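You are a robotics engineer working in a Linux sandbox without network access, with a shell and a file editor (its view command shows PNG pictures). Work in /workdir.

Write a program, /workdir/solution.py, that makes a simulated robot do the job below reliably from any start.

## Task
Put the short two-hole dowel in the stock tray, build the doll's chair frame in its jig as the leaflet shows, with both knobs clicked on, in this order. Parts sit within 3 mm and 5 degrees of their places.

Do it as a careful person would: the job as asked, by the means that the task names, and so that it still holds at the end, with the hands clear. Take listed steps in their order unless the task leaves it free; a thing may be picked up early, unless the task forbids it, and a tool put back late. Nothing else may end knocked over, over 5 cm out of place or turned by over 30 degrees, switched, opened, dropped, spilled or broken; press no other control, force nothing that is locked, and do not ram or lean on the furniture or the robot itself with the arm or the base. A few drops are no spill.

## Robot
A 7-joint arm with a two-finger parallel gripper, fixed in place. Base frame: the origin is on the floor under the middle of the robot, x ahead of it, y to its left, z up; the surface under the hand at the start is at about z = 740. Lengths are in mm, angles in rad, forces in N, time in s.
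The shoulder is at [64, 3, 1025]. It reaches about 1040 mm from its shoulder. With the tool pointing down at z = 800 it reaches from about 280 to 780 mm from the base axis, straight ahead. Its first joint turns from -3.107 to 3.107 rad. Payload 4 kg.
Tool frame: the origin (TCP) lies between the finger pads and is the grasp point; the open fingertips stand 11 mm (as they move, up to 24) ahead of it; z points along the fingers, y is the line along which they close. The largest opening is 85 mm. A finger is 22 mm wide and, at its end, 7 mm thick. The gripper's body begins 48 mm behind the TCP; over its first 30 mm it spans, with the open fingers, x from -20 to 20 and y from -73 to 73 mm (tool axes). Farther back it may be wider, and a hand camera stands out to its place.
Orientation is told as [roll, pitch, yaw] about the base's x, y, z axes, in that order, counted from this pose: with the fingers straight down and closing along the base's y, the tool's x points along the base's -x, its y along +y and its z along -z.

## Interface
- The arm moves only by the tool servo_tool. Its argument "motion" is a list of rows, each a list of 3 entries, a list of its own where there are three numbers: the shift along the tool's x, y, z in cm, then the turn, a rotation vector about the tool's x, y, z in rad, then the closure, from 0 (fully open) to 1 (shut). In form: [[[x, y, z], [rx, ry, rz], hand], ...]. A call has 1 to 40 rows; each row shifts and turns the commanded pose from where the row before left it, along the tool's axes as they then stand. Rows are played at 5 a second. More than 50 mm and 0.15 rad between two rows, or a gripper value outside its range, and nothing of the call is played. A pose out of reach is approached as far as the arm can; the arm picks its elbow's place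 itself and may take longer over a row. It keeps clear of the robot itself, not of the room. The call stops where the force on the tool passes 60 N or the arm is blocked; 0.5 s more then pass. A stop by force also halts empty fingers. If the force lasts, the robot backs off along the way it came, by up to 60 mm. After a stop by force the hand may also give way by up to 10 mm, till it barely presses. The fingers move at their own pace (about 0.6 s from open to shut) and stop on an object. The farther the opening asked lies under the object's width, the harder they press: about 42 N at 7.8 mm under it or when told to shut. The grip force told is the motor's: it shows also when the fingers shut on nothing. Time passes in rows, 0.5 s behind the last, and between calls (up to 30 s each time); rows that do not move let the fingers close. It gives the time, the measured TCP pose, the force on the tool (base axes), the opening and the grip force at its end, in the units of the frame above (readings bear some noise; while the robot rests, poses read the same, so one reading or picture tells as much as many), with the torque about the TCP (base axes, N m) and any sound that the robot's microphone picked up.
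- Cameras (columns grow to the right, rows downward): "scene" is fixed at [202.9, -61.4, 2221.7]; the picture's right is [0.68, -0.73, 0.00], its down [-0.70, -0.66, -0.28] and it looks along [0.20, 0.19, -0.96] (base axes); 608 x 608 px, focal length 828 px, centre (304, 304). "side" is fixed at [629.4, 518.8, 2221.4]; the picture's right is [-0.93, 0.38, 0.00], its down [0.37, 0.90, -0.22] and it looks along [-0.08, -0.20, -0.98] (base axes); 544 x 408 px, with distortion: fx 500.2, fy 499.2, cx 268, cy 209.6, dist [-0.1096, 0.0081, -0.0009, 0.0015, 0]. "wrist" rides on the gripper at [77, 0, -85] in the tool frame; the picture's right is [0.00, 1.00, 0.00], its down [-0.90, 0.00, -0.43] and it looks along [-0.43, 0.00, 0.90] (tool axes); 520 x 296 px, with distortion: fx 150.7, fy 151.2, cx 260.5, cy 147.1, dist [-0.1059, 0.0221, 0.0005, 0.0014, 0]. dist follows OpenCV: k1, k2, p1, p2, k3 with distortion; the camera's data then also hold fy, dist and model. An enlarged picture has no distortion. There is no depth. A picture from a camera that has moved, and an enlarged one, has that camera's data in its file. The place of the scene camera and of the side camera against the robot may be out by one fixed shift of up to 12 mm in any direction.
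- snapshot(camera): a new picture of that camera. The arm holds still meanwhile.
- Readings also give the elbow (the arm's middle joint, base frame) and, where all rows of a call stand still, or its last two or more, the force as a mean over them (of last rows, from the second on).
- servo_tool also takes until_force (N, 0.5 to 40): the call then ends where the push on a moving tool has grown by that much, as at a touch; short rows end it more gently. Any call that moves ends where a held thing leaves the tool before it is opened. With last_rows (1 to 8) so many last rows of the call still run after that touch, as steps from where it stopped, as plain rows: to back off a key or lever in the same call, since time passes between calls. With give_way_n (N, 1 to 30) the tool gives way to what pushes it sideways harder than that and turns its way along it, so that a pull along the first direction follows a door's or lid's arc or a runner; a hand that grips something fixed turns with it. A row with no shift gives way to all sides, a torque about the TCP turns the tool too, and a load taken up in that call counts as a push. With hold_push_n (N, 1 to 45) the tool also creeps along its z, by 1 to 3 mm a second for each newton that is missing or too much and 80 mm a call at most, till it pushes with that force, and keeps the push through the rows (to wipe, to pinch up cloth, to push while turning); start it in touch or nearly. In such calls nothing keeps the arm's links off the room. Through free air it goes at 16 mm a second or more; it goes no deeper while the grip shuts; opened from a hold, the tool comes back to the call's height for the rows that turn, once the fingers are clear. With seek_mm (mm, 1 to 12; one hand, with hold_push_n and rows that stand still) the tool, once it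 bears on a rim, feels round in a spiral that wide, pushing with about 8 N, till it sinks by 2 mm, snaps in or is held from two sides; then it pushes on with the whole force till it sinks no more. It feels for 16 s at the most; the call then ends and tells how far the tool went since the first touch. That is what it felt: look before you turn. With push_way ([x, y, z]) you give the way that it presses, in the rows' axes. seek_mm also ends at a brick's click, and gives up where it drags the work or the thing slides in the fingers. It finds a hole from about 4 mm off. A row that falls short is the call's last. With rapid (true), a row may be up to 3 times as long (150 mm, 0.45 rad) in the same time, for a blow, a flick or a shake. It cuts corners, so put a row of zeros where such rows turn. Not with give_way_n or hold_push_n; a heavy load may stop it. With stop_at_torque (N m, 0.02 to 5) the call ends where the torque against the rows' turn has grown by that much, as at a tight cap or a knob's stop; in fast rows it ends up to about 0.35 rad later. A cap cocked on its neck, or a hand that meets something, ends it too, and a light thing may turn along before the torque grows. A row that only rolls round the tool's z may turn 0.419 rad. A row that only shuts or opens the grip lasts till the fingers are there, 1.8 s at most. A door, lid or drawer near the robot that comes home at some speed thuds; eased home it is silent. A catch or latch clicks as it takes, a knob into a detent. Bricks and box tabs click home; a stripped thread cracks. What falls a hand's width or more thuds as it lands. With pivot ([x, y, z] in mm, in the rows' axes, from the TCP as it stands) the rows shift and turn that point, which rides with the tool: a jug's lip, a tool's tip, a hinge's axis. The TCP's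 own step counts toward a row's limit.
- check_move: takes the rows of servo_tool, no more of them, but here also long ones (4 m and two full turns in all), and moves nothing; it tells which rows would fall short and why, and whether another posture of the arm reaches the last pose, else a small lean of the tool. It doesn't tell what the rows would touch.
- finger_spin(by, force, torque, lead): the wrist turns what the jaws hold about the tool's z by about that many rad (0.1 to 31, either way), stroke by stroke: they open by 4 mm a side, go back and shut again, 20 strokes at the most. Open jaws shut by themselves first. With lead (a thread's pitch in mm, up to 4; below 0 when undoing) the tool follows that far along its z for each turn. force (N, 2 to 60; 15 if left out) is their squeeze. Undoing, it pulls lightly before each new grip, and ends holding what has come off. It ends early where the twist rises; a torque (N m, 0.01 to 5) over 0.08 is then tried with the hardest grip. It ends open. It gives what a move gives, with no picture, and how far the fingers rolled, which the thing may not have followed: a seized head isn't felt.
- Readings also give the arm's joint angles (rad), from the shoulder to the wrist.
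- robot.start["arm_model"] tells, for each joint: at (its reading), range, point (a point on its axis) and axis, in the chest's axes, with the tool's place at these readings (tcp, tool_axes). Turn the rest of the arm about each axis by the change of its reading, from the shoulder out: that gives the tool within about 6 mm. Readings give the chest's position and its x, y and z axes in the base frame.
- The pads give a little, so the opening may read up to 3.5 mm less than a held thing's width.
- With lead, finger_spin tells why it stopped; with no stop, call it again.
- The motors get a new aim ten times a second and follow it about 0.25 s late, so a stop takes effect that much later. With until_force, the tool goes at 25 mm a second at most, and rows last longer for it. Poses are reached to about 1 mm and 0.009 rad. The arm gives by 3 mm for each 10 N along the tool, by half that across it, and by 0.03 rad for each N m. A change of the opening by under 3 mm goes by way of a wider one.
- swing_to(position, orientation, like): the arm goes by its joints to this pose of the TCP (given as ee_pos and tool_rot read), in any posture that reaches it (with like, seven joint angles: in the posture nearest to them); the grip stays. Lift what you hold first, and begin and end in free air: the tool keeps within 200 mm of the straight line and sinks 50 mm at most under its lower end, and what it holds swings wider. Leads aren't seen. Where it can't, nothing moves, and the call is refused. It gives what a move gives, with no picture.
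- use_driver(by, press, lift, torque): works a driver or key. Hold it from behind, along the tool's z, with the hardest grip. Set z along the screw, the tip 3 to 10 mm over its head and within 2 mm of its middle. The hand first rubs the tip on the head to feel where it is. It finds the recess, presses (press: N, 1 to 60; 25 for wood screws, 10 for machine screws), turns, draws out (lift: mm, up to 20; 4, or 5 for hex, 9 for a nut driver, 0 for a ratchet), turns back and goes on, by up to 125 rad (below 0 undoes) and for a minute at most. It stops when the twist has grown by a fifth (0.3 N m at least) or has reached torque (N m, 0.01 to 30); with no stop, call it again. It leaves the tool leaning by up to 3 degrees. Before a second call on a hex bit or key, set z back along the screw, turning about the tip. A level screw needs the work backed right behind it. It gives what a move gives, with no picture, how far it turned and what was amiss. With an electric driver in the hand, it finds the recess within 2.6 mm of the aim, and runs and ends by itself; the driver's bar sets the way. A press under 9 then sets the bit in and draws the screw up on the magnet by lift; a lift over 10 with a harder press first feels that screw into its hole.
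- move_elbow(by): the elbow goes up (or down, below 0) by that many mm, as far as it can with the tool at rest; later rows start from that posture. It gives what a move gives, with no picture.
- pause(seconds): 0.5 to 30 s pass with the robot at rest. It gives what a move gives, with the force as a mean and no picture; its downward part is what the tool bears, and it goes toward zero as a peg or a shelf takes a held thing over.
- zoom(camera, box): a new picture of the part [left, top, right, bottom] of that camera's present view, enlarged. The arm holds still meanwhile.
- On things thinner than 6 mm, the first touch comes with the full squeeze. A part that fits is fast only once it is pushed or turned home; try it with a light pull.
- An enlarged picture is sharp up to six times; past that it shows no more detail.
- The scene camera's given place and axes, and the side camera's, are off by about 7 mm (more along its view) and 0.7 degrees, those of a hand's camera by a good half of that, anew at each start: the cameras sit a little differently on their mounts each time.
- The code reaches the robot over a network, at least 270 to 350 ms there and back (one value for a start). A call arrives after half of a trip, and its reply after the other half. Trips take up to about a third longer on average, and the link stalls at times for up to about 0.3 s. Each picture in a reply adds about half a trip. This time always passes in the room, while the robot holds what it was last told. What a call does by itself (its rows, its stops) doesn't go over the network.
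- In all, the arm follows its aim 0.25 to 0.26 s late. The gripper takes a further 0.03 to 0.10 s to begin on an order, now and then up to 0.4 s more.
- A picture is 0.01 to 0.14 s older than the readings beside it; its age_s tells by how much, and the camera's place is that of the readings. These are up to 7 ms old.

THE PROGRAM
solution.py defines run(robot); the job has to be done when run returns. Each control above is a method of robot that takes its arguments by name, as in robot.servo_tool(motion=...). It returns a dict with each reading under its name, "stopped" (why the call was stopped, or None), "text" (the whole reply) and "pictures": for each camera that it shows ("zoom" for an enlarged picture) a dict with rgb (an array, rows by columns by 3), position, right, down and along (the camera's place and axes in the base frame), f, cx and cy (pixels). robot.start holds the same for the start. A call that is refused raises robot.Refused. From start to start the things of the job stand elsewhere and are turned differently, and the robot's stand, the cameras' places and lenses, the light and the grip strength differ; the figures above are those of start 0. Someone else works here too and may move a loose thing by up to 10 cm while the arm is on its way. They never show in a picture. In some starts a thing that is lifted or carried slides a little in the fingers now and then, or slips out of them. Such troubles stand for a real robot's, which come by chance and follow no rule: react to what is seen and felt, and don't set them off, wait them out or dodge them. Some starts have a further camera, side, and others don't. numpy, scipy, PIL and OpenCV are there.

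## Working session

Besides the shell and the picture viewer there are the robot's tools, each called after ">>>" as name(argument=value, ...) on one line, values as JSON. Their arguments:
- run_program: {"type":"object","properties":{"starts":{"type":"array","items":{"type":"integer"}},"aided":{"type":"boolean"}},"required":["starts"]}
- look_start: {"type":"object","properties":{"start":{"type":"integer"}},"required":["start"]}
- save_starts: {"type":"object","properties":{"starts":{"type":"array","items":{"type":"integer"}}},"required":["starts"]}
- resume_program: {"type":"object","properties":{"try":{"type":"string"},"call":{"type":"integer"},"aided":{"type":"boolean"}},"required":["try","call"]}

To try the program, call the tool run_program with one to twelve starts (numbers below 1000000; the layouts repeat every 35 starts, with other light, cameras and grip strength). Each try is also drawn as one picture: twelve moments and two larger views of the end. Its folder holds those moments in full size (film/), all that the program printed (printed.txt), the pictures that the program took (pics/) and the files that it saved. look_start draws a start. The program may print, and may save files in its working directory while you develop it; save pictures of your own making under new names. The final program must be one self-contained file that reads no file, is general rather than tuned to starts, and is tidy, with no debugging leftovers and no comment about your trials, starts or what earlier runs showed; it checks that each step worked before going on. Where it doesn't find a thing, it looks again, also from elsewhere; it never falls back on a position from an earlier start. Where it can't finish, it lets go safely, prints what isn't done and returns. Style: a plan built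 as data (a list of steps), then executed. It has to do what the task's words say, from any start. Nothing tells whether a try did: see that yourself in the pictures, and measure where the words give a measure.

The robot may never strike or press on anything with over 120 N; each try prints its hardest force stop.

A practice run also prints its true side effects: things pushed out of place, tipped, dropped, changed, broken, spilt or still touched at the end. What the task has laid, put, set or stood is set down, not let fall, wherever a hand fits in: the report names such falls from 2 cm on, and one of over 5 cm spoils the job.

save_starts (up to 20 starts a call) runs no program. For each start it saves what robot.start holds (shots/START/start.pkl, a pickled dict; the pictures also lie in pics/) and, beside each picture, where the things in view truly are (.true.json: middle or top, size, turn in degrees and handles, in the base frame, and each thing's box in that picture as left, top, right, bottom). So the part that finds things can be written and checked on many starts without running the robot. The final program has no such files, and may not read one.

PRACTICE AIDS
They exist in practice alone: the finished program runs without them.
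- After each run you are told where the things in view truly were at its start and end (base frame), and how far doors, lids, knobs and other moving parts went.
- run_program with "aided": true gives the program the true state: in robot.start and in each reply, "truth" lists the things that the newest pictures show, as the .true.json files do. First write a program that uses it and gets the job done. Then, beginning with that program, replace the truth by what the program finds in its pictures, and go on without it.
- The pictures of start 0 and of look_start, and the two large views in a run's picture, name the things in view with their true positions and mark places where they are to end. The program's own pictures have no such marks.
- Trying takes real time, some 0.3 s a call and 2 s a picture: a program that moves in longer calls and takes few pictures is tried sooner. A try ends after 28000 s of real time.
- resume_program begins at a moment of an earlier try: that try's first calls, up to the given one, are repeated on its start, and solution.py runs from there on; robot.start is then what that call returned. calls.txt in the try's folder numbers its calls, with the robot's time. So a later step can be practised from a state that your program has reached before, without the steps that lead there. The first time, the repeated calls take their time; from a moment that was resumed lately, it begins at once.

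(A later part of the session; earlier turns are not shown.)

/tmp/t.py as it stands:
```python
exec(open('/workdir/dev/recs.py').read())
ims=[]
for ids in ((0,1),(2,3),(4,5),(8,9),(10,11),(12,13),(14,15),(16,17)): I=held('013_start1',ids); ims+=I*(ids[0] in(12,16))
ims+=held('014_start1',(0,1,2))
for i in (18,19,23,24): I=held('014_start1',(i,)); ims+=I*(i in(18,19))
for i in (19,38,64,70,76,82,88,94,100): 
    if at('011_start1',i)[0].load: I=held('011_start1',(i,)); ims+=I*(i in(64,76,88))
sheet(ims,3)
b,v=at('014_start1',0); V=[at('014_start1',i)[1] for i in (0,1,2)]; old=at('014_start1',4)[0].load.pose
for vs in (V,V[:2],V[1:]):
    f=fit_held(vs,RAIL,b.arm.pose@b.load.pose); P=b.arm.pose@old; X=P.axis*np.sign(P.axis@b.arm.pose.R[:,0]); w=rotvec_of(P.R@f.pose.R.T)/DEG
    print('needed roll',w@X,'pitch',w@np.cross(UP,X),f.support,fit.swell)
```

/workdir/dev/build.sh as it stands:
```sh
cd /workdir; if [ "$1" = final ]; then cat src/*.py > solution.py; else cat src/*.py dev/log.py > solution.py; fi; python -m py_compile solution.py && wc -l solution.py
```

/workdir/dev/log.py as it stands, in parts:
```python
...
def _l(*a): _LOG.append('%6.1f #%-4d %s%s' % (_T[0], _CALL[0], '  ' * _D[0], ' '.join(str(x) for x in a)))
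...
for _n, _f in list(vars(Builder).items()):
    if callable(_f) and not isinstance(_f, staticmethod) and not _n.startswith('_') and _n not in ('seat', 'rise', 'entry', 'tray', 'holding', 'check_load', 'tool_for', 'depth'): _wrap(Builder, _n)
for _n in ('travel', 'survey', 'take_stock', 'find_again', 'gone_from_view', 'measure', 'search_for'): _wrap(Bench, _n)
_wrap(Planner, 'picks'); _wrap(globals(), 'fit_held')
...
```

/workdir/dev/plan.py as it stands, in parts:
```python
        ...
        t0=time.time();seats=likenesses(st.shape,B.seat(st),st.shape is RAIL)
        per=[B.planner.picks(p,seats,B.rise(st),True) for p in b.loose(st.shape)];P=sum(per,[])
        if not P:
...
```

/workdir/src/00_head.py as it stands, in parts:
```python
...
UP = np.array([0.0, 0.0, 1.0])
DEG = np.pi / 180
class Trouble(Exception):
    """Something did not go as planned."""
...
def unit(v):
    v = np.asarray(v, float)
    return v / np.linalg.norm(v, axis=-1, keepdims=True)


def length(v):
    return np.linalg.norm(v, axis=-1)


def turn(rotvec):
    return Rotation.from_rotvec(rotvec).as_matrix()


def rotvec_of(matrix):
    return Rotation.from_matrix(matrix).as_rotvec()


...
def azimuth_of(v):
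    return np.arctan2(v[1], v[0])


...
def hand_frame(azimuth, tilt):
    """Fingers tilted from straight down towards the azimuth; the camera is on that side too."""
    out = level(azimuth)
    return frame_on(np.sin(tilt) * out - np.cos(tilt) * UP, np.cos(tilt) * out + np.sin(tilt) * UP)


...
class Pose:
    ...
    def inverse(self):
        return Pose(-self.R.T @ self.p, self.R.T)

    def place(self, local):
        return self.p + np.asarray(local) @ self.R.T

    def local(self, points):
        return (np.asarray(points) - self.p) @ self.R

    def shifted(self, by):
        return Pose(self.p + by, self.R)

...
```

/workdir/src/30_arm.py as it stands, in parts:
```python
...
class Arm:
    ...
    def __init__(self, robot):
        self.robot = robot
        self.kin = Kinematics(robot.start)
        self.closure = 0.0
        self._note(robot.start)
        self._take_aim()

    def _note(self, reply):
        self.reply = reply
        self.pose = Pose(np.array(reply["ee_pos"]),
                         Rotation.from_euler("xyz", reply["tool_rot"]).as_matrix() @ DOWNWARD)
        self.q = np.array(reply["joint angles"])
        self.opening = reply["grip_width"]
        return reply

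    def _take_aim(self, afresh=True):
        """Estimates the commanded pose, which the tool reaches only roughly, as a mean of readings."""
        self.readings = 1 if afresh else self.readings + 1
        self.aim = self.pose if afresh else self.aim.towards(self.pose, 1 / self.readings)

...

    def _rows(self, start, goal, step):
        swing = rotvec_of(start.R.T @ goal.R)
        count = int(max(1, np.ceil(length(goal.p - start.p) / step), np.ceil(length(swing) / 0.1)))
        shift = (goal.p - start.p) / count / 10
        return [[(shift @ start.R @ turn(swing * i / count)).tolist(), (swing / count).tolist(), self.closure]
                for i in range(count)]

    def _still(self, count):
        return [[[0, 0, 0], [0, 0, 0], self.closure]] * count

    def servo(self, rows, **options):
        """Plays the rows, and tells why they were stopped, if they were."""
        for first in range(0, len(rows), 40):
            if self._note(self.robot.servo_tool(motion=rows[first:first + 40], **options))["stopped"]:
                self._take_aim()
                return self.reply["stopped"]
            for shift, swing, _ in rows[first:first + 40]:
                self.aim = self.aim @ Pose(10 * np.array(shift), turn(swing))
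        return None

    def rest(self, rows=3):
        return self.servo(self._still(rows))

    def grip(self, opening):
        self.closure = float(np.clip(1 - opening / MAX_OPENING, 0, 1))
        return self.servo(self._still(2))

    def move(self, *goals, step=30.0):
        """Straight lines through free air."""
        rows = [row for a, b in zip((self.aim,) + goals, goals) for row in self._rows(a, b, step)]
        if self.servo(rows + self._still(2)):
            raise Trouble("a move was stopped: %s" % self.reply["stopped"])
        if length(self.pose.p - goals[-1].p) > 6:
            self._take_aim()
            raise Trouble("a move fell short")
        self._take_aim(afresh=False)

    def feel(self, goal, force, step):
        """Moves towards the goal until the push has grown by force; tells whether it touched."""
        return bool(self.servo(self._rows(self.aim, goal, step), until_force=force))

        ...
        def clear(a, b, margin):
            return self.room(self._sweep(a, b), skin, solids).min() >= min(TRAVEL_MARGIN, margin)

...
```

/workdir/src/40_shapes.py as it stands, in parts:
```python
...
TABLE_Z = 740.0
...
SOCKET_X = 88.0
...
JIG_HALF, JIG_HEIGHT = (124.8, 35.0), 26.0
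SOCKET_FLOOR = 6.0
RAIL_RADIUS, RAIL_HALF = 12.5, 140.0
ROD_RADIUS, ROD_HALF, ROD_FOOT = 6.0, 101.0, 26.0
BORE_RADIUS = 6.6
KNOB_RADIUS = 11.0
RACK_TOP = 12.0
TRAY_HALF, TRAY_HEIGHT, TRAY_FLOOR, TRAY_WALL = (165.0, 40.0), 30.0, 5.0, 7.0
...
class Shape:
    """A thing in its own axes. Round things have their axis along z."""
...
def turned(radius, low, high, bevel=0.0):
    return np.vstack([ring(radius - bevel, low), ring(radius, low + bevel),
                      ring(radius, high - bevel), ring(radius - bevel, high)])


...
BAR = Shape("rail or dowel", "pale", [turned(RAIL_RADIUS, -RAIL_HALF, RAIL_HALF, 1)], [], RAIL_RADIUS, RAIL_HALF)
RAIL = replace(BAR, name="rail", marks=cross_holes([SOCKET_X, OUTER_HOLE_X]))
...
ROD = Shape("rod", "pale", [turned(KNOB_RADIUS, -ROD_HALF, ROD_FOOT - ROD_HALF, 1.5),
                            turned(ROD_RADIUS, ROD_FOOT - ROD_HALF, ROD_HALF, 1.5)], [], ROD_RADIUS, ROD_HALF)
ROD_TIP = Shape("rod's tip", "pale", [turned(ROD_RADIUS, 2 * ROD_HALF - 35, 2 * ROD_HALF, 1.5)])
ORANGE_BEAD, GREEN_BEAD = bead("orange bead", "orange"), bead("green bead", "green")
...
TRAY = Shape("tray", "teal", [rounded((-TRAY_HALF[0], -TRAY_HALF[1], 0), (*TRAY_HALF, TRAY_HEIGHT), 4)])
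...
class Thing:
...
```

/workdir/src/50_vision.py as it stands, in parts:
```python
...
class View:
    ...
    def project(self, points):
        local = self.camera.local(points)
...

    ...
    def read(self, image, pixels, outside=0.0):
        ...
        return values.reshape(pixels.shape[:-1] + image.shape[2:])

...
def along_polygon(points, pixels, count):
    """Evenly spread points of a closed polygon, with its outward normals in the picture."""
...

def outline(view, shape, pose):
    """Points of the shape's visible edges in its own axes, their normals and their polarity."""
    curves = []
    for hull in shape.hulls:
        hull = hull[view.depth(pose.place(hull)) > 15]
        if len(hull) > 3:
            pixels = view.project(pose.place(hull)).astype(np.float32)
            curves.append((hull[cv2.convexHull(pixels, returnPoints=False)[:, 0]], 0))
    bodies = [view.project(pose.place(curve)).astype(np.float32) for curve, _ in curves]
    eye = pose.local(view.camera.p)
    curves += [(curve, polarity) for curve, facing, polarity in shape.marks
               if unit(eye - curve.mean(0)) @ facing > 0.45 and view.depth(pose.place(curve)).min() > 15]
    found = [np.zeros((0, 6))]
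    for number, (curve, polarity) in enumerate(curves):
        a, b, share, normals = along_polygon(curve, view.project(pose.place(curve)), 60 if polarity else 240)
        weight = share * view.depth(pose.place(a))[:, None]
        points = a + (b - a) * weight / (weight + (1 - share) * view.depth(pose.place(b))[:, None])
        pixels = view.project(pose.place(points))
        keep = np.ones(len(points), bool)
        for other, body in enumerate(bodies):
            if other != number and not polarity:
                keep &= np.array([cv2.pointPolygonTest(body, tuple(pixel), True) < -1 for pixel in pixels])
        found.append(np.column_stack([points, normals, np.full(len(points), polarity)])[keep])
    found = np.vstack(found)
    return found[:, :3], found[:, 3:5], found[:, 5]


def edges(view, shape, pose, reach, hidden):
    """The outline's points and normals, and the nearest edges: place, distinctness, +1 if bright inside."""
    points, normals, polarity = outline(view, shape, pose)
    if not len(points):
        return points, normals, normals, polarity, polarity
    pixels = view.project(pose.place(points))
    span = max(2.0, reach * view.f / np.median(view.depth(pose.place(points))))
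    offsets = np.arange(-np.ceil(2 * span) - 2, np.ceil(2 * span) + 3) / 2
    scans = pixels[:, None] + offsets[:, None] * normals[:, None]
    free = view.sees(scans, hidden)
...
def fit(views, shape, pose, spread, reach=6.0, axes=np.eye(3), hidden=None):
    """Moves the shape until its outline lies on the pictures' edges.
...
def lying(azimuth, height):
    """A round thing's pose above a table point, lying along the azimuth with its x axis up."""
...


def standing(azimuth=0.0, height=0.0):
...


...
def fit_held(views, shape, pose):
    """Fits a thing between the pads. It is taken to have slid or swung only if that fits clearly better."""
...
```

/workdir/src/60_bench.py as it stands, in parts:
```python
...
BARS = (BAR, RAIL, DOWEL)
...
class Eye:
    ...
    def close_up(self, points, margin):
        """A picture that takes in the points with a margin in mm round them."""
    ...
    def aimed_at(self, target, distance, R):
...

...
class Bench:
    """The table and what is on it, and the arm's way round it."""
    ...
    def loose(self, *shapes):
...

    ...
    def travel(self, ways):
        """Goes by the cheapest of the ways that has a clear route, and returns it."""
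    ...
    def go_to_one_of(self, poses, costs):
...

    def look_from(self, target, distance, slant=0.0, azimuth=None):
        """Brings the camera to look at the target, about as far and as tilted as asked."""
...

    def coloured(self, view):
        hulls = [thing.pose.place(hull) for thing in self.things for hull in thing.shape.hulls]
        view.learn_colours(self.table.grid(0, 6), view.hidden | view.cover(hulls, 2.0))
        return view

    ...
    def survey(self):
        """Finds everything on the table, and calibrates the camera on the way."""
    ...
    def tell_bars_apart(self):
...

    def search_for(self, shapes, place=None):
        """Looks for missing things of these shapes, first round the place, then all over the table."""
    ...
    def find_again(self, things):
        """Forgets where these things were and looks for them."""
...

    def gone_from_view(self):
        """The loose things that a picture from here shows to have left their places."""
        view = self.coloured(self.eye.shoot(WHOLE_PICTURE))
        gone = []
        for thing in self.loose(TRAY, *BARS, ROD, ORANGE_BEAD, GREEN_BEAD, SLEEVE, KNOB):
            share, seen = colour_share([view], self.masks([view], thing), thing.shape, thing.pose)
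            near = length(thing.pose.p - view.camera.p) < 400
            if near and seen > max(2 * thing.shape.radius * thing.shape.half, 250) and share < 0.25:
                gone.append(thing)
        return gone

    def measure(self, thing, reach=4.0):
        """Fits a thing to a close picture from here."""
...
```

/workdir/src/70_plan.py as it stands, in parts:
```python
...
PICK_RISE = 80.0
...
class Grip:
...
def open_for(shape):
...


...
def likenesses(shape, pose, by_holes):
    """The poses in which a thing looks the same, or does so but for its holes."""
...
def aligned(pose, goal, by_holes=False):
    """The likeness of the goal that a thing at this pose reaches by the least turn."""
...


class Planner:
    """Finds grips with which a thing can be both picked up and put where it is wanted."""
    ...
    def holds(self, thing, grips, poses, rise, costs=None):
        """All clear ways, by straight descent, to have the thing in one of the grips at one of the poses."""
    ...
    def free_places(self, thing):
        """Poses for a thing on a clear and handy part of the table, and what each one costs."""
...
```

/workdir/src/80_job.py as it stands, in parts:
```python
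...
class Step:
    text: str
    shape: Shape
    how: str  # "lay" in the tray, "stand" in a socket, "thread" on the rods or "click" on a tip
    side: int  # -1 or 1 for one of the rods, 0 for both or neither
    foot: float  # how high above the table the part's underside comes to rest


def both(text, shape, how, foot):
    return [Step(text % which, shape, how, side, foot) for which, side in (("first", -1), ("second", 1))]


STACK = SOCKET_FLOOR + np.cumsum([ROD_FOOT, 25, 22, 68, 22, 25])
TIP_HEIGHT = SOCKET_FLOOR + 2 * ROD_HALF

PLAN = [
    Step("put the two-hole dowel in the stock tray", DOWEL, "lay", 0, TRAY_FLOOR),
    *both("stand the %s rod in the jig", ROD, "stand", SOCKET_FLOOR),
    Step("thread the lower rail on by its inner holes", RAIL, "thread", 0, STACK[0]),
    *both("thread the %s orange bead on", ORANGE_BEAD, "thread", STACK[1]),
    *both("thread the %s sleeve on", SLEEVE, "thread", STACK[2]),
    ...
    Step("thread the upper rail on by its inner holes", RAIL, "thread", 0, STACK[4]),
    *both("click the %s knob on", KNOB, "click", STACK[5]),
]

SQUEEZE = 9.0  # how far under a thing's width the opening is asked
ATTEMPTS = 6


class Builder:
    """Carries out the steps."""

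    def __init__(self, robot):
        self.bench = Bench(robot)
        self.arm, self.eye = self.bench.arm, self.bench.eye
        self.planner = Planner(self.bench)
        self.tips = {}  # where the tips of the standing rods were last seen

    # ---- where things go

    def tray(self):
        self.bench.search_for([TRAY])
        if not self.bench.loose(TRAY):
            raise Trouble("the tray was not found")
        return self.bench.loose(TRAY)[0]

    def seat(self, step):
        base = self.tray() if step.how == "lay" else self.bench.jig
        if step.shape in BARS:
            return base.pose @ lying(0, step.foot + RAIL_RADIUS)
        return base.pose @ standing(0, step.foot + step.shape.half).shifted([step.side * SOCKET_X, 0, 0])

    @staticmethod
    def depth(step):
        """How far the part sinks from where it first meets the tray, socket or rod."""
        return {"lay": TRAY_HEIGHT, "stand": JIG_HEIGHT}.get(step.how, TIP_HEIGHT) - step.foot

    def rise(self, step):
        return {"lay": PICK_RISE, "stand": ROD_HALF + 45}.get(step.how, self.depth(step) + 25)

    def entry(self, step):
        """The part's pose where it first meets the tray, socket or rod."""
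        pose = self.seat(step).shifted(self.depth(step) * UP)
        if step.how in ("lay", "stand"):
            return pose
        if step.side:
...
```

```bash
cd /workdir; python - <<'EOF'
s=open('src/50_vision.py').read()
a=s.index('def outline('); b=s.index('def edges(')
s=s[:a]+'''def outline(view, shape, pose):
    """Points of the shape's visible edges in its own axes, their normals and their polarity."""
    def picture_of(curve):
        return view.project(pose.place(curve)).astype(np.float32)

    def sampled(curve, polarity, count):
        a, b, share, normals = along_polygon(curve, picture_of(curve), count)
        weight = share * view.depth(pose.place(a))[:, None]
        points = a + (b - a) * weight / (weight + (1 - share) * view.depth(pose.place(b))[:, None])
        return np.column_stack([points, normals, np.full(len(points), polarity)])

    def inside(samples, curves, margin):
        return np.array([any(cv2.pointPolygonTest(polygon, tuple(pixel), True) >= margin for polygon in curves)
                         for pixel in picture_of(samples[:, :3])])

    hulls = [hull[view.depth(pose.place(hull)) > 15] for hull in shape.hulls]
    rims = [hull[cv2.convexHull(picture_of(hull), returnPoints=False)[:, 0]] for hull in hulls if len(hull) > 3]
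    found = [np.zeros((0, 7))[:, :6]]
    for rim in rims:
        samples = sampled(rim, 0, 240)
        found.append(samples[~inside(samples, [picture_of(other) for other in rims if other is not rim], -1)])
    eye = pose.local(view.camera.p)
    marks = [(curve, unit(eye - curve.mean(0)) @ facing, polarity) for curve, facing, polarity in shape.marks
             if view.depth(pose.place(curve)).min() > 15]
    near = [picture_of(curve) for curve, facing, _ in marks if facing > 0.45]
    for curve, facing, polarity in marks:
        if facing > 0.45:
            found.append(sampled(curve, polarity, 60))
        elif facing < -0.85 and near:  # a bore's far mouth shows through the near one
            samples = sampled(curve, 0, 60)
            found.append(samples[inside(samples, near, 4)])
    found = np.vstack(found)
    return found[:, :3], found[:, 3:5], found[:, 5]


'''.replace("np.zeros((0, 7))[:, :6]","np.zeros((0, 6))")+s[b:]
open('src/50_vision.py','w').write(s)

s=open('src/30_arm.py').read()
s=s.replace('''        self.closure = 0.0
        self._note''','''        self.closure = 0.0
        self.sounds = []
        self._note''')
s=s.replace('''        self.opening = reply["grip_width"]
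''','''        self.opening = reply["grip_width"]
        self.sounds.append(str(reply.get("heard", "")))
''')
s=s.replace('''    def feel(self''','''    def rock(self, point, axis, angle):
        """Swings the tool to and fro about an axis through the point, less and less."""
        start = self.aim
        self.servo(self._path([Pose(point, turn(share * angle * axis)) @ start.shifted(-point)
                               for share in (1, -1, 0.5, -0.25, 0)], 30, 0.03))

    def feel(self''')
s=s.replace('''    def _rows(self, start, goal, step):
        swing = rotvec_of(start.R.T @ goal.R)
        count = int(max(1, np.ceil(length(goal.p - start.p) / step), np.ceil(length(swing) / 0.1)))
        shift = (goal.p - start.p) / count / 10
        return [[(shift @ start.R @ turn(swing * i / count)).tolist(), (swing / count).tolist(), self.closure]
                for i in range(count)]
''','''    def _path(self, goals, step, arc=0.1):
        """Rows that lead in straight lines through the goals, by step mm and arc rad at most."""
        rows = []
        for start, goal in zip([self.aim, *goals], goals):
            swing = rotvec_of(start.R.T @ goal.R)
            count = int(np.ceil(max(1, length(goal.p - start.p) / step, length(swing) / arc)))
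            shift = (goal.p - start.p) / count / 10
            rows += [[(shift @ start.R @ turn(swing * i / count)).tolist(), (swing / count).tolist(), self.closure]
                     for i in range(count)]
        return rows
''')
s=s.replace('''        rows = [row for a, b in zip((self.aim,) + goals, goals) for row in self._rows(a, b, step)]
        if self.servo(rows + self._still(2)):''','''        if self.servo(self._path(goals, step) + self._still(2)):''')
s=s.replace("self._rows(self.aim, goal, step), until_force","self._path([goal], step), until_force")
s=s.replace('''        for first in range(0, len(rows), 40):
            if self._note(self.robot.servo_tool(motion=rows[first:first + 40], **options))["stopped"]:
                self._take_aim()
                return self.reply["stopped"]
            for shift, swing, _ in rows[first:first + 40]:
''','''        for first in range(0, len(rows), 40):
            try:
                self._note(self.robot.servo_tool(motion=rows[first:first + 40], **options))
            except self.robot.Refused as why:
                raise Trouble("a move was refused: %s" % why)
            if self.reply["stopped"]:
                self._take_aim()
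                return self.reply["stopped"]
            for shift, swing, _ in rows[first:first + 40]:
''')
open('src/30_arm.py','w').write(s)

s=open('src/80_job.py').read()
a=s.index('SQUEEZE =')
s=s[:a]+'''SQUEEZE = 9.0  # how far under a thing's width the opening is asked
ATTEMPTS = 10
PROBES = [(0, 0), (0, 0), (0, 1), (0, -1), (1, 0), (-1, 0)]  # where to try a mouth, in the jig's axes


class Builder:
    """Carries out the steps."""

    def __init__(self, robot):
        self.bench = Bench(robot)
        self.arm, self.eye = self.bench.arm, self.bench.eye
        self.planner = Planner(self.bench)
        self.tips = {}  # where the tips of the standing rods were last seen
        self.engaged = False  # whether the load is in its socket or on its rod

    # ---- where things go

    def tray(self):
        self.bench.search_for([TRAY])
        if not self.bench.loose(TRAY):
            raise Trouble("the tray was not found")
        return self.bench.loose(TRAY)[0]

    def seat(self, step):
        base = self.tray() if step.how == "lay" else self.bench.jig
        if step.shape in BARS:
            return base.pose @ lying(0, step.foot + RAIL_RADIUS)
        return base.pose @ standing(0, step.foot + step.shape.half).shifted([step.side * SOCKET_X, 0, 0])

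    def seats(self, step):
        return likenesses(step.shape, self.seat(step), step.shape is RAIL)

    def entry(self, step):
        """The part's pose where it first meets the tray, socket or rod."""
        pose = self.seat(step).shifted(step.depth * UP)
        if step.how in ("lay", "stand"):
            return pose
        if step.side:
            return Pose(np.append(self.tips[step.side][:2], pose.p[2]), pose.R)
        middle, span = (self.tips[1] + self.tips[-1]) / 2, self.tips[1] - self.tips[-1]
        return lying(azimuth_of(span), 0).shifted(np.append(middle[:2], pose.p[2]))

    # ---- picking up

    def fetch(self, step):
        """Picks up a part for the step, or else moves one to a better place."""
        bench = self.bench
        if step.shape in BARS:
            bench.search_for([BAR])
            bench.tell_bars_apart()
        elif not bench.loose(step.shape):
            bench.search_for([step.shape])
        parts = bench.loose(step.shape)
        if not parts:
            bench.find_again(bench.loose(BAR))
            raise Trouble("no %s was found" % step.shape.name)
        picks = [pick for part in parts for pick in self.planner.picks(part, self.seats(step), step.rise, True)]
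        if picks:
            return self.pick_up(picks)
        for part in parts:
            places, costs = self.planner.free_places(part)
            picks += self.planner.picks(part, places, PICK_RISE, False, costs)
        if not picks:
            bench.find_again(parts)
            raise Trouble("the %s cannot be gripped where it lies" % step.shape.name)
        self.pick_up(picks)
        self.set_aside()
        raise Trouble("the %s had to be moved first" % step.shape.name)

    def pick_up(self, picks):
        bench, arm = self.bench, self.arm
        arm.grip(open_for(picks[0].thing.shape))
        pick = bench.travel(picks)
        thing = pick.thing
        arm.rest()
        bench.confirm(thing)
        tool = aligned(pick.tool @ pick.grip.pose, thing.pose) @ pick.grip.pose.inverse()
        arm.move(tool.shifted(45 * UP))
        if arm.feel(tool.shifted(6 * UP), force=5, step=4) or arm.feel(tool, force=5, step=1.5):
            arm.move(arm.aim.shifted(30 * UP), pick.pose)
            bench.find_again([thing])
            raise Trouble("the hand met something on its way to the %s" % thing.shape.name)
        arm.grip(2 * thing.shape.radius - SQUEEZE)
        held = arm.pose.inverse() @ thing.pose
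        bench.things.remove(thing)
        bench.load = Thing(thing.shape, held.shifted([0, -held.p[1], 0]))
        self.check_load()
        arm.move(tool.shifted(20 * UP), pick.pose, step=12)
        self.check_load()

    def holding(self):
        return self.bench.load and -4.5 < self.arm.opening - 2 * self.bench.load.shape.radius < 2.5

    def check_load(self):
        if not self.holding():
            raise Trouble("the %s is not in the fingers" % self.bench.load.shape.name)

    def measure_load(self):
        """Finds how the part sits in the fingers, from pictures of what tells most about it."""
        self.check_load()
        load, tool = self.bench.load, self.arm.pose
        pose = tool @ load.pose
        views = [self.eye.close_up(pose.place(np.vstack(load.shape.hulls)), 8)]
        spots = {ROD: (-ROD_HALF + 13,), RAIL: (SOCKET_X, -SOCKET_X)}.get(load.shape, ())
        views += [self.eye.close_up(pose.place(z * UP), 24) for z in spots]
        found = fit_held(views, load.shape, pose)
        if found.support < 0.5:
            raise Trouble("the %s cannot be made out in the fingers" % load.shape.name)
        load.pose = tool.inverse() @ found.pose

    # ---- putting down

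    def carry_to(self, poses, rise, costs=None):
        """Brings the load straight above one of the poses, and returns that one."""
        load = self.bench.load
        raised = [pose.shifted(3 * UP) for pose in poses]
        hold = self.bench.travel(self.planner.holds(load, [Grip(load.pose, 0)], raised, rise - 3, costs))
        self.arm.rest()
        self.check_load()
        return (hold.tool @ load.pose).shifted(-3 * UP)

    def tool_for(self, pose, by_holes=False):
        """The tool's pose that brings the load to this pose."""
        load = self.bench.load
        return aligned(self.arm.pose @ load.pose, pose, by_holes) @ load.pose.inverse()

    def let_go(self, rise):
        """Opens the fingers and draws them straight up."""
        self.arm.grip(open_for(self.bench.load.shape))
        self.bench.load, self.engaged = None, False
        self.arm.move(self.arm.aim.shifted(12 * UP), self.arm.aim.shifted(rise * UP), step=20)

    def set_aside(self):
        """Sets the load down on a clear part of the table, and looks where it has come to rest."""
        load = self.bench.load
        places, costs = self.planner.free_places(load)
        tool = self.tool_for(self.carry_to(places, PICK_RISE, costs))
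        if not self.arm.feel(tool.shifted(6 * UP), force=4, step=4):
            self.arm.feel(tool.shifted(-15 * UP), force=3, step=1)
        thing = Thing(load.shape, self.arm.pose @ load.pose)
        self.let_go(PICK_RISE)
        self.bench.find_again([thing])

    def fit_in(self, step):
        """Brings the load to its seat and lets go of it there."""
        self.carry_to(self.seats(step), step.rise)
        if step.how == "lay":
            self.bench.confirm(self.tray())
        if not any(self.enter(step, probe) for probe in PROBES):
            self.arm.move(self.tool_for(self.seat(step), step.shape is RAIL).shifted(step.rise * UP))
            self.set_aside()
            raise Trouble("the %s did not go in, and was set aside" % step.shape.name)
        self.press_home(step) if step.how == "click" else self.sink(step)
        self.let_go(step.rise)

    def enter(self, step, probe):
        """Measures the load beside its way in, and feels it past the mouth; tells whether it went."""
        arm, jig, by_holes = self.arm, self.bench.jig.pose, step.shape is RAIL
        above = self.tool_for(self.entry(step), by_holes).shifted(18 * UP)
        towards_robot = jig.R[:, 1] * np.sign(jig.local(arm.kin.shoulder)[1])
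        arm.move(above, above.shifted(30 * towards_robot * (step.how in ("thread", "click"))))
        self.measure_load()
        offset = jig.R @ (*probe, 0) * (1.6 if step.how == "stand" else 2.6)
        tool = self.tool_for(self.entry(step), by_holes).shifted(offset)
        arm.move(tool.shifted(14 * UP), tool.shifted(5 * UP))
        weight = arm.force[2]
        blocked = arm.feel(tool.shifted(-7 * UP), force=7, step=1.5) and arm.pose.p[2] > tool.p[2] - 5
        if step.shape is RAIL and not blocked:  # a rail that rests on one tip swings at a very light push
            arm.rest(5)
            blocked = arm.force[2] > weight + 1.3
        self.engaged = not blocked
        self.check_load()
        if blocked:
            arm.move(tool.shifted(10 * UP), step=5)
        else:
            self.bench.load.pose = self.bench.load.pose.shifted(-offset @ tool.R)
        return not blocked

    def sink(self, step):
        """Lowers the load to its seat. Where it binds, it is rocked until it has righted itself."""
        arm, load = self.arm, self.bench.load
        tool = self.tool_for(self.seat(step), step.shape is RAIL)
        for force in (5, 5, 6, 8, 10, 12):
            bound = arm.feel(tool.shifted(6 * UP), force, step=4) or arm.feel(tool.shifted(-10 * UP), force, step=1.2)
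            self.check_load()
            if not bound or arm.pose.p[2] < tool.p[2] + (4 if force < 6 else 14):
                return
            pose = arm.pose @ load.pose
            if step.shape is RAIL:
                arm.rock(pose.p, pose.axis, 4.5 * DEG)
            arm.rock(pose.p, arm.pose.R[:, 1], 2.5 * DEG)
        raise Trouble("the %s binds" % step.shape.name)

    def press_home(self, step):
        """Presses a knob down until it snaps."""
        arm = self.arm
        tool = self.tool_for(self.seat(step))
        arm.sounds.clear()
        for force in (7, 12, 18):
            arm.feel(tool.shifted(-force * UP), force, step=1)
            if any("snap" in sound or "click" in sound for sound in arm.sounds):
                return
            self.check_load()
        raise Trouble("the knob did not click")

    # ---- checking

    def inspect(self, step):
        """Looks whether the step's part is in its seat, from a second side if the first leaves doubt."""
        bench = self.bench
        part = Thing(step.shape, self.seat(step), fixed=True)
        bench.things.append(part)
        for slant in (0, 35):
            if step.how == "lay":
                bench.look_from(part.pose.p, 260, slant * DEG, azimuth_of(part.pose.axis) + np.pi / 2)
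            else:
                bench.look_at_frame(slant * DEG)
            seen = bench.measure(part, 4)
            if seen.support > 0.6 and length(seen.pose.p - part.pose.p) < (15 if step.how == "lay" else 5):
                return seen.pose
        bench.things.remove(part)
        return None

    def see_tips(self, step, part):
        """Measures where the rods' tips are, now that the step's part stands at this pose."""
        if step.how in ("lay", "click"):
            return
        for side in {step.side, *self.tips} - {0}:
            foot = self.bench.jig.pose @ standing(0, SOCKET_FLOOR).shifted([side * SOCKET_X, 0, 0])
            view = self.eye.close_up(foot.place([ROD_TIP.hulls[0][:, 2].min() * UP, 2 * ROD_HALF * UP]), 16)
            found = fit([view], ROD_TIP if step.foot < STACK[4] else ROD_END, foot,
                        np.array([0.2, 0.2, 0.2, 0.02, 0.02, 0]), 5)
            _l('tip', side, found.support, found.count, found.pose.place(2 * ROD_HALF * UP) - foot.place(2 * ROD_HALF * UP))
            self.tips[side] = (found.pose if found.support > 0.6 else foot).place(2 * ROD_HALF * UP)

    # ---- one step from start to end

    def carry_out(self, step):
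        for _ in range(ATTEMPTS):
            try:
                if not self.bench.load:
                    self.fetch(step)
                self.fit_in(step)
            except Trouble as why:
                print("%s: %s" % (step.text, why))
                if not self.recover(step):
                    continue
            seen = self.inspect(step)
            if seen:
                return self.see_tips(step, seen)
            print("%s: the %s is not in its place" % (step.text, step.shape.name))
            self.bench.find_again([Thing(step.shape, self.seat(step))])
        raise Trouble("all attempts to %s failed" % step.text)

    def recover(self, step):
        """Frees the hand of a load that is lost or stuck; tells whether that may be in its seat."""
        load, engaged = self.bench.load, self.engaged
        if load and (engaged or not self.holding()):
            thing = Thing(load.shape, self.arm.pose @ load.pose)
            over_seat = length((thing.pose.p - self.seat(step).p)[:2]) < 15
            self.let_go(max(30, (self.seat(step).p[2] + step.rise if over_seat else TABLE_Z + 100) - thing.pose.p[2]))
            if over_seat:
                return True
            self.bench.find_again([thing])
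        return False

    def stand_down(self):
        """Sets down whatever is still in the fingers."""
        try:
            if self.holding():
                self.set_aside()
        except Trouble:
            if self.holding():
                self.arm.feel(self.arm.aim.shifted((TABLE_Z - self.arm.aim.p[2]) * UP), force=4, step=3)
                self.let_go(PICK_RISE)


def run(robot):
    builder, remaining = Builder(robot), list(PLAN)
    try:
        builder.bench.survey()
        while remaining:
            builder.carry_out(remaining[0])
            remaining.pop(0)
    except Trouble as why:
        print("Stopped: %s. Not done: %s." % (why, "; ".join(step.text for step in remaining)))
        builder.stand_down()
'''
s=s.replace('''    foot: float  # how high above the table the part's underside comes to rest
''','''    foot: float  # how high above the table the part's underside comes to rest

    @property
    def depth(self):
        """How far the part sinks from where it first meets the tray, socket or rod."""
        return {"lay": TRAY_HEIGHT, "stand": JIG_HEIGHT}.get(self.how, TIP_HEIGHT) - self.foot

    @property
    def rise(self):
        """How high above its seat the part is brought in."""
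        return {"lay": PICK_RISE, "stand": ROD_HALF + 45}.get(self.how, self.depth + 28)
''')
s=s.replace("STACK = SOCKET_FLOOR + np.cumsum([ROD_FOOT, 25, 22, 68, 22, 25])","STACK = SOCKET_FLOOR + np.cumsum([ROD_FOOT, 25, 22, 68, 22])")
s=s.replace('"click", STACK[5])','"click", TIP_HEIGHT - KNOB_BORE)')
open('src/80_job.py','w').write(s)

s=open('src/40_shapes.py').read()
s=s.replace("KNOB_RADIUS = 11.0","KNOB_RADIUS, KNOB_BORE = 11.0, 12.0")
s=s.replace('''ORANGE_BEAD, GREEN''','''ROD_END = Shape("rod's end", "pale", [turned(ROD_RADIUS, 2 * ROD_HALF - 14, 2 * ROD_HALF, 1.5)])
ORANGE_BEAD, GREEN''')
open('src/40_shapes.py','w').write(s)

s=open('src/60_bench.py').read()
s=s.replace('''    def coloured(self, view):''','''    def look_at_frame(self, slant):
        """Brings the camera over the jig, with the jig lying across the picture."""
        across, middle = azimuth_of(self.jig.pose.R[:, 1]), self.jig.pose.place(2 * ROD_HALF * UP)
        choices = list(product((0, np.pi), (0, -25 * DEG, 25 * DEG), (0, 15 * DEG)))
        self.go_to_one_of([self.eye.aimed_at(middle, 195, hand_frame(across + half_turn + swerve, slant + tilt))
                           for half_turn, swerve, tilt in choices],
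                          [1.4 * abs(swerve) + 1.2 * tilt for _, swerve, tilt in choices])

    def coloured(self, view):''')
s+='''
    def confirm(self, thing):
        """Makes sure from here that the thing and its neighbours are where they were, and measures it."""
        gone = self.gone_from_view()
        seen = self.measure(thing)
        if seen.support < (0.45 if thing.shape is TRAY else 0.7) or length(seen.pose.p - thing.pose.p) > 5:
            gone = [thing] + [other for other in gone if other is not thing]
        if gone:
            self.find_again(gone)
            raise Trouble("the %s was not where it had been" % gone[0].shape.name)
        thing.pose = seen.pose
'''
open('src/60_bench.py','w').write(s)
s=open('dev/log.py').read()
s=s.replace("('seat', 'rise',","('seats', 'seat', 'rise',").replace("'measure', 'search_for')","'measure', 'search_for', 'confirm')")
open('dev/log.py','w').write(s)
s=open('dev/plan.py').read().replace("B.rise(st)","st.rise"); open('dev/plan.py','w').write(s)
EOF
python /tmp/t.py | tail -24 | cut -c1-120; rm -f /tmp/cal_* /tmp/stock_*; (python dev/det.py 010_start1 010_start2 010_start3 & python dev/det.py 010_start4 010_start16 010_start29; wait)
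```

```text
013_start1 (2, 3) rod sup 0.91 n207 dp(tool) [ 0.22 -0.04  0.19] swing 0.1 roll 0.4 p [-9.6  -0.04 20.94] err None 1.4s
013_start1 (4, 5) rod sup 0.96 n209 dp(tool) [-0.15  0.06 -0.08] swing -0.2 roll -0.7 p [-9.98  0.06 20.67] err None 0.1
013_start1 (8, 9) rod sup 0.95 n210 dp(tool) [-0.25  0.19 -0.14] swing -0.2 roll -1.1 p [-10.07   0.19  20.61] err None 
013_start1 (10, 11) rod sup 0.96 n207 dp(tool) [-0.28  0.24 -0.17] swing -0.2 roll -0.9 p [-10.1    0.24  20.58] err Non
013_start1 (12, 13) rod sup 0.97 n212 dp(tool) [-0.6   0.25 -0.61] swing -0.8 roll -1.6 p [-10.43   0.25  20.14] err Non
013_start1 (14, 15) rod sup 0.87 n214 dp(tool) [-0.28  0.1  -0.43] swing -0.6 roll -1.2 p [-10.1    0.1   20.32] err Non
013_start1 (16, 17) rod sup 0.92 n214 dp(tool) [-0.21  0.05 -0.31] swing -0.4 roll -1.4 p [-10.03   0.05  20.43] err Non
014_start1 (0, 1, 2) rail sup 0.91 n383 dp(tool) [-0.08  0.26 -1.06] swing -0.4 roll -3.9 p [ 0.28  0.26 18.36] err [-0.
014_start1 (18,) knob sup 0.99 n89 dp(tool) [-0.22  0.14  0.26] swing -0.1 roll 0.1 p [-1.06  0.14 16.63] err [ 0.1  0.6
014_start1 (19,) knob sup 0.75 n95 dp(tool) [-1.64 -0.02 -1.4 ] swing 2.2 roll 0.5 p [-4.2   0.12 16.89] err [-2.1 -2.  
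014_start1 (23,) knob sup 0.82 n91 dp(tool) [-0.1   0.16  0.33] swing -0.1 roll -0.1 p [-0.59  0.16 17.19] err [ 0.5 -0.
014_start1 (24,) knob sup 0.71 n96 dp(tool) [ 1.86 -0.02 -6.81] swing -2.1 roll -0.8 p [ 0.13  0.14 11.62] err [-0.  -0.
011_start1 (19,) dowel sup 1.00 n89 dp(tool) [0.16 0.34 0.09] swing 0.2 roll -1.5 p [34.75  0.34 13.81] err [ 0.2 -0.3  
011_start1 (38,) rod sup 0.93 n134 dp(tool) [-2.1   0.28  1.66] swing 0.8 roll 2.6 p [ 8.44  0.28 15.64] err [-0.5 -1.6 
011_start1 (64,) orange bead sup 0.86 n207 dp(tool) [-0.61  0.15  0.39] swing 0.2 roll -0.4 p [-5.69  0.15 17.67] err [ 
011_start1 (70,) orange bead sup 0.88 n206 dp(tool) [-0.36  0.22  0.37] swing 0.3 roll 0.4 p [-4.27  0.22 18.18] err [-0
011_start1 (76,) sleeve sup 0.98 n198 dp(tool) [-0.12  0.47  0.66] swing -0.1 roll 0.2 p [-5.96  0.47 15.72] err [-0.1 -
011_start1 (82,) sleeve sup 0.96 n191 dp(tool) [-0.54  0.32  0.36] swing 0.1 roll -0.1 p [-5.76  0.32 15.79] err [ 0.3 -
011_start1 (88,) green bead sup 0.88 n208 dp(tool) [ 0.06  0.18 -0.07] swing -0.2 roll -0.3 p [-4.42  0.18 18.11] err [-
011_start1 (94,) green bead sup 0.93 n185 dp(tool) [ 0.91  0.12 -8.18] swing -0.7 roll 0.4 p [-2.75  0.12  9.31] err [-0
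011_start1 (100,) rail sup 0.98 n174 dp(tool) [-0.83  0.17  2.07] swing 1.0 roll -15.6 p [-1.3   0.17 11.45] err [ 1.1 -
needed roll 0.891941087869697 pitch -0.5333503374716053 0.9060052219321149 [0.28 0.14 0.49]
needed roll 0.7947422863566632 pitch -0.06210948295582215 0.870253164556962 [0.33 0.26]
needed roll 0.8015905236849351 pitch -0.4531312944328854 0.8768472906403941 [0.21 0.61]
010_start4 missing [] worst 1.0 [] 95
010_start16 missing [] worst 1.6 [] 131
010_start29 missing [] worst 1.6 [] 129
010_start1 missing [] worst 1.0 [] 116
010_start2 missing [] worst 1.1 [] 117
010_start3 missing [] worst 1.2 [] 137
```

```bash
cd /workdir && wc -l src/*.py && cat dev/build.sh && cat dev/log.py
```

```text
   99 src/00_head.py
   61 src/10_kin.py
   92 src/20_room.py
  174 src/30_arm.py
  110 src/40_shapes.py
  444 src/50_vision.py
  279 src/60_bench.py
  159 src/70_plan.py
  327 src/80_job.py
 1745 total
cd /workdir; if [ "$1" = final ]; then cat src/*.py > solution.py; else cat src/*.py dev/log.py > solution.py; fi; python -m py_compile solution.py && wc -l solution.py

# ---- development logging
import pickle as _pk, time as _time, traceback as _tb, functools as _ft
np.set_printoptions(precision=1, suppress=True, linewidth=200)
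_LOG = []; _REC = []; _D = [0]; _T = [0.0]; _CALL = [0]
def _l(*a): _LOG.append('%6.1f #%-4d %s%s' % (_T[0], _CALL[0], '  ' * _D[0], ' '.join(str(x) for x in a)))
class _Proxy:
    def __init__(s, r): s.r = r; s.start = r.start; s.Refused = r.Refused; s.truth = None
    def __getattr__(s, n):
        f = getattr(s.r, n)
        def g(**k):
            try: r = f(**k)
            except s.r.Refused as e:
                _l('REFUSED', n, e); raise
            _CALL[0] += 1; _T[0] = r.get('t', _T[0])
            if 'truth' in r: s.truth = r['truth']
            o = {a: b for a, b in k.items() if a not in ('motion', 'like', 'position', 'orientation', 'box', 'camera')}
            if n in ('zoom', 'snapshot'): _l('.', n, 'rec', len(_REC))
            else:
                ex = {a: b for a, b in r.items() if a not in ('t','ee_pos','tool_rot','ft_force','mean force','wrist_torque','grip_width','gripper_force','joint angles','stopped','text','pictures','truth','elbow','chest position','chest axes') and not a.startswith('joints allow')}
                _l('.', n, len(k.get('motion', [])), o or '', np.array(r['ee_pos']), 'F', np.array(r.get('mean force', r['ft_force'])), 'w', r['grip_width'], r['gripper_force'], r['stopped'] or '', ex or '')
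                if r['stopped'] or ex: _TXT.append((_CALL[0], r['text']))
            return r
        return g
_TXT = []
def _show(x):
    if isinstance(x, Fit): return 'Fit(%s ax%s sup %.2f n%d)' % (x.pose.p, (x.pose.axis * 100), x.support, x.count)
    if isinstance(x, Thing): return '<%s %s>' % (x.shape.name, x.pose.p)
    if isinstance(x, Step): return x.text
    if isinstance(x, Shape): return x.name
    if isinstance(x, Hold):
        G = x.grip.pose
        return 'Hold(lean %.0f roll %.0f p%s tilt %.0f yroll %.0f cost %.1f q%s)' % (np.degrees(np.arctan2(G.axis[0], -G.axis[2])), np.degrees(np.arcsin(G.R[1, 0])), G.p, np.degrees(np.arccos(-x.tool.R[2, 2])), np.degrees(np.arcsin(x.tool.R[2, 1])), x.cost, x.posture)
    if isinstance(x, Pose): return 'Pose(%s ax%s)' % (x.p, x.axis * 100)
    if isinstance(x, (list, tuple)): return '[%s]' % ', '.join(_show(y) for y in x) if len(x) < 4 else '[%d]' % len(x)
    if isinstance(x, (bool, np.bool_, int, float, np.ndarray, str)): return str(x)
    return ''
def _wrap(owner, name):
    f = owner[name] if isinstance(owner, dict) else getattr(owner, name)
    def g(*a, **k):
        _l('>', name, *[_show(x) for x in a]); _D[0] += 1; t0 = _time.process_time()
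        try:
            r = f(*a, **k)
        except Trouble as e:
            _D[0] -= 1; _l('!', name, e); raise
        _D[0] -= 1; t0 = _time.process_time() - t0
        if r is not None or t0 > 3: _l('<', name, _show(r), 'cpu %.0f' % t0 if t0 > 3 else '')
        return r
    if isinstance(owner, dict): owner[name] = g
    else: setattr(owner, name, g)
for _n, _f in list(vars(Builder).items()):
    if callable(_f) and not isinstance(_f, staticmethod) and not _n.startswith('_') and _n not in ('seats', 'seat', 'rise', 'entry', 'tray', 'holding', 'check_load', 'tool_for', 'depth'): _wrap(Builder, _n)
for _n in ('travel', 'survey', 'take_stock', 'find_again', 'gone_from_view', 'measure', 'search_for', 'confirm'): _wrap(Bench, _n)
_wrap(Planner, 'picks'); _wrap(globals(), 'fit_held')
_B = []
_init = Builder.__init__
def _i(self, robot): _init(self, robot); _B.append(self)
Builder.__init__ = _i
def _state(b):
    P = lambda t: t and (t.shape.name, t.pose.p.copy(), t.pose.R.copy(), t.fixed)
    return dict(things=[P(t) for t in b.things], load=P(b.load), mount=(b.eye.mount.p, b.eye.mount.R), table=b.table and (b.table.pose.p.copy(), b.table.pose.R, b.table.half), tips=dict(_B[0].tips), call=_CALL[0])
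def _sh(self, box):
    r = self.robot.zoom(camera="wrist", box=(np.tile(self.size, 2) * box).tolist())
    z = r["pictures"]["zoom"]
    _REC.append(({k: v for k, v in self.arm.reply.items() if k not in ('pictures', 'text')}, z, _state(_B[0].bench), r.get('truth')))
    return View(z, self.arm.pose, self.arm.opening, self.mount)
Eye.shoot = _sh
_run = run
def run(robot):
    try: _run(_Proxy(robot))
    except Exception: print(_tb.format_exc()[-900:])
    finally:
        open('log.txt', 'w').write('\n'.join(_LOG) + '\n')
        open('texts.txt', 'w').write('\n'.join('#%d %s' % t for t in _TXT) + '\n')
        _pk.dump((robot.start, _REC, _state(_B[0].bench)), open('rec.pkl', 'wb'))
        print('t', _T[0], 'calls', _CALL[0], 'pics', len(_REC))
```

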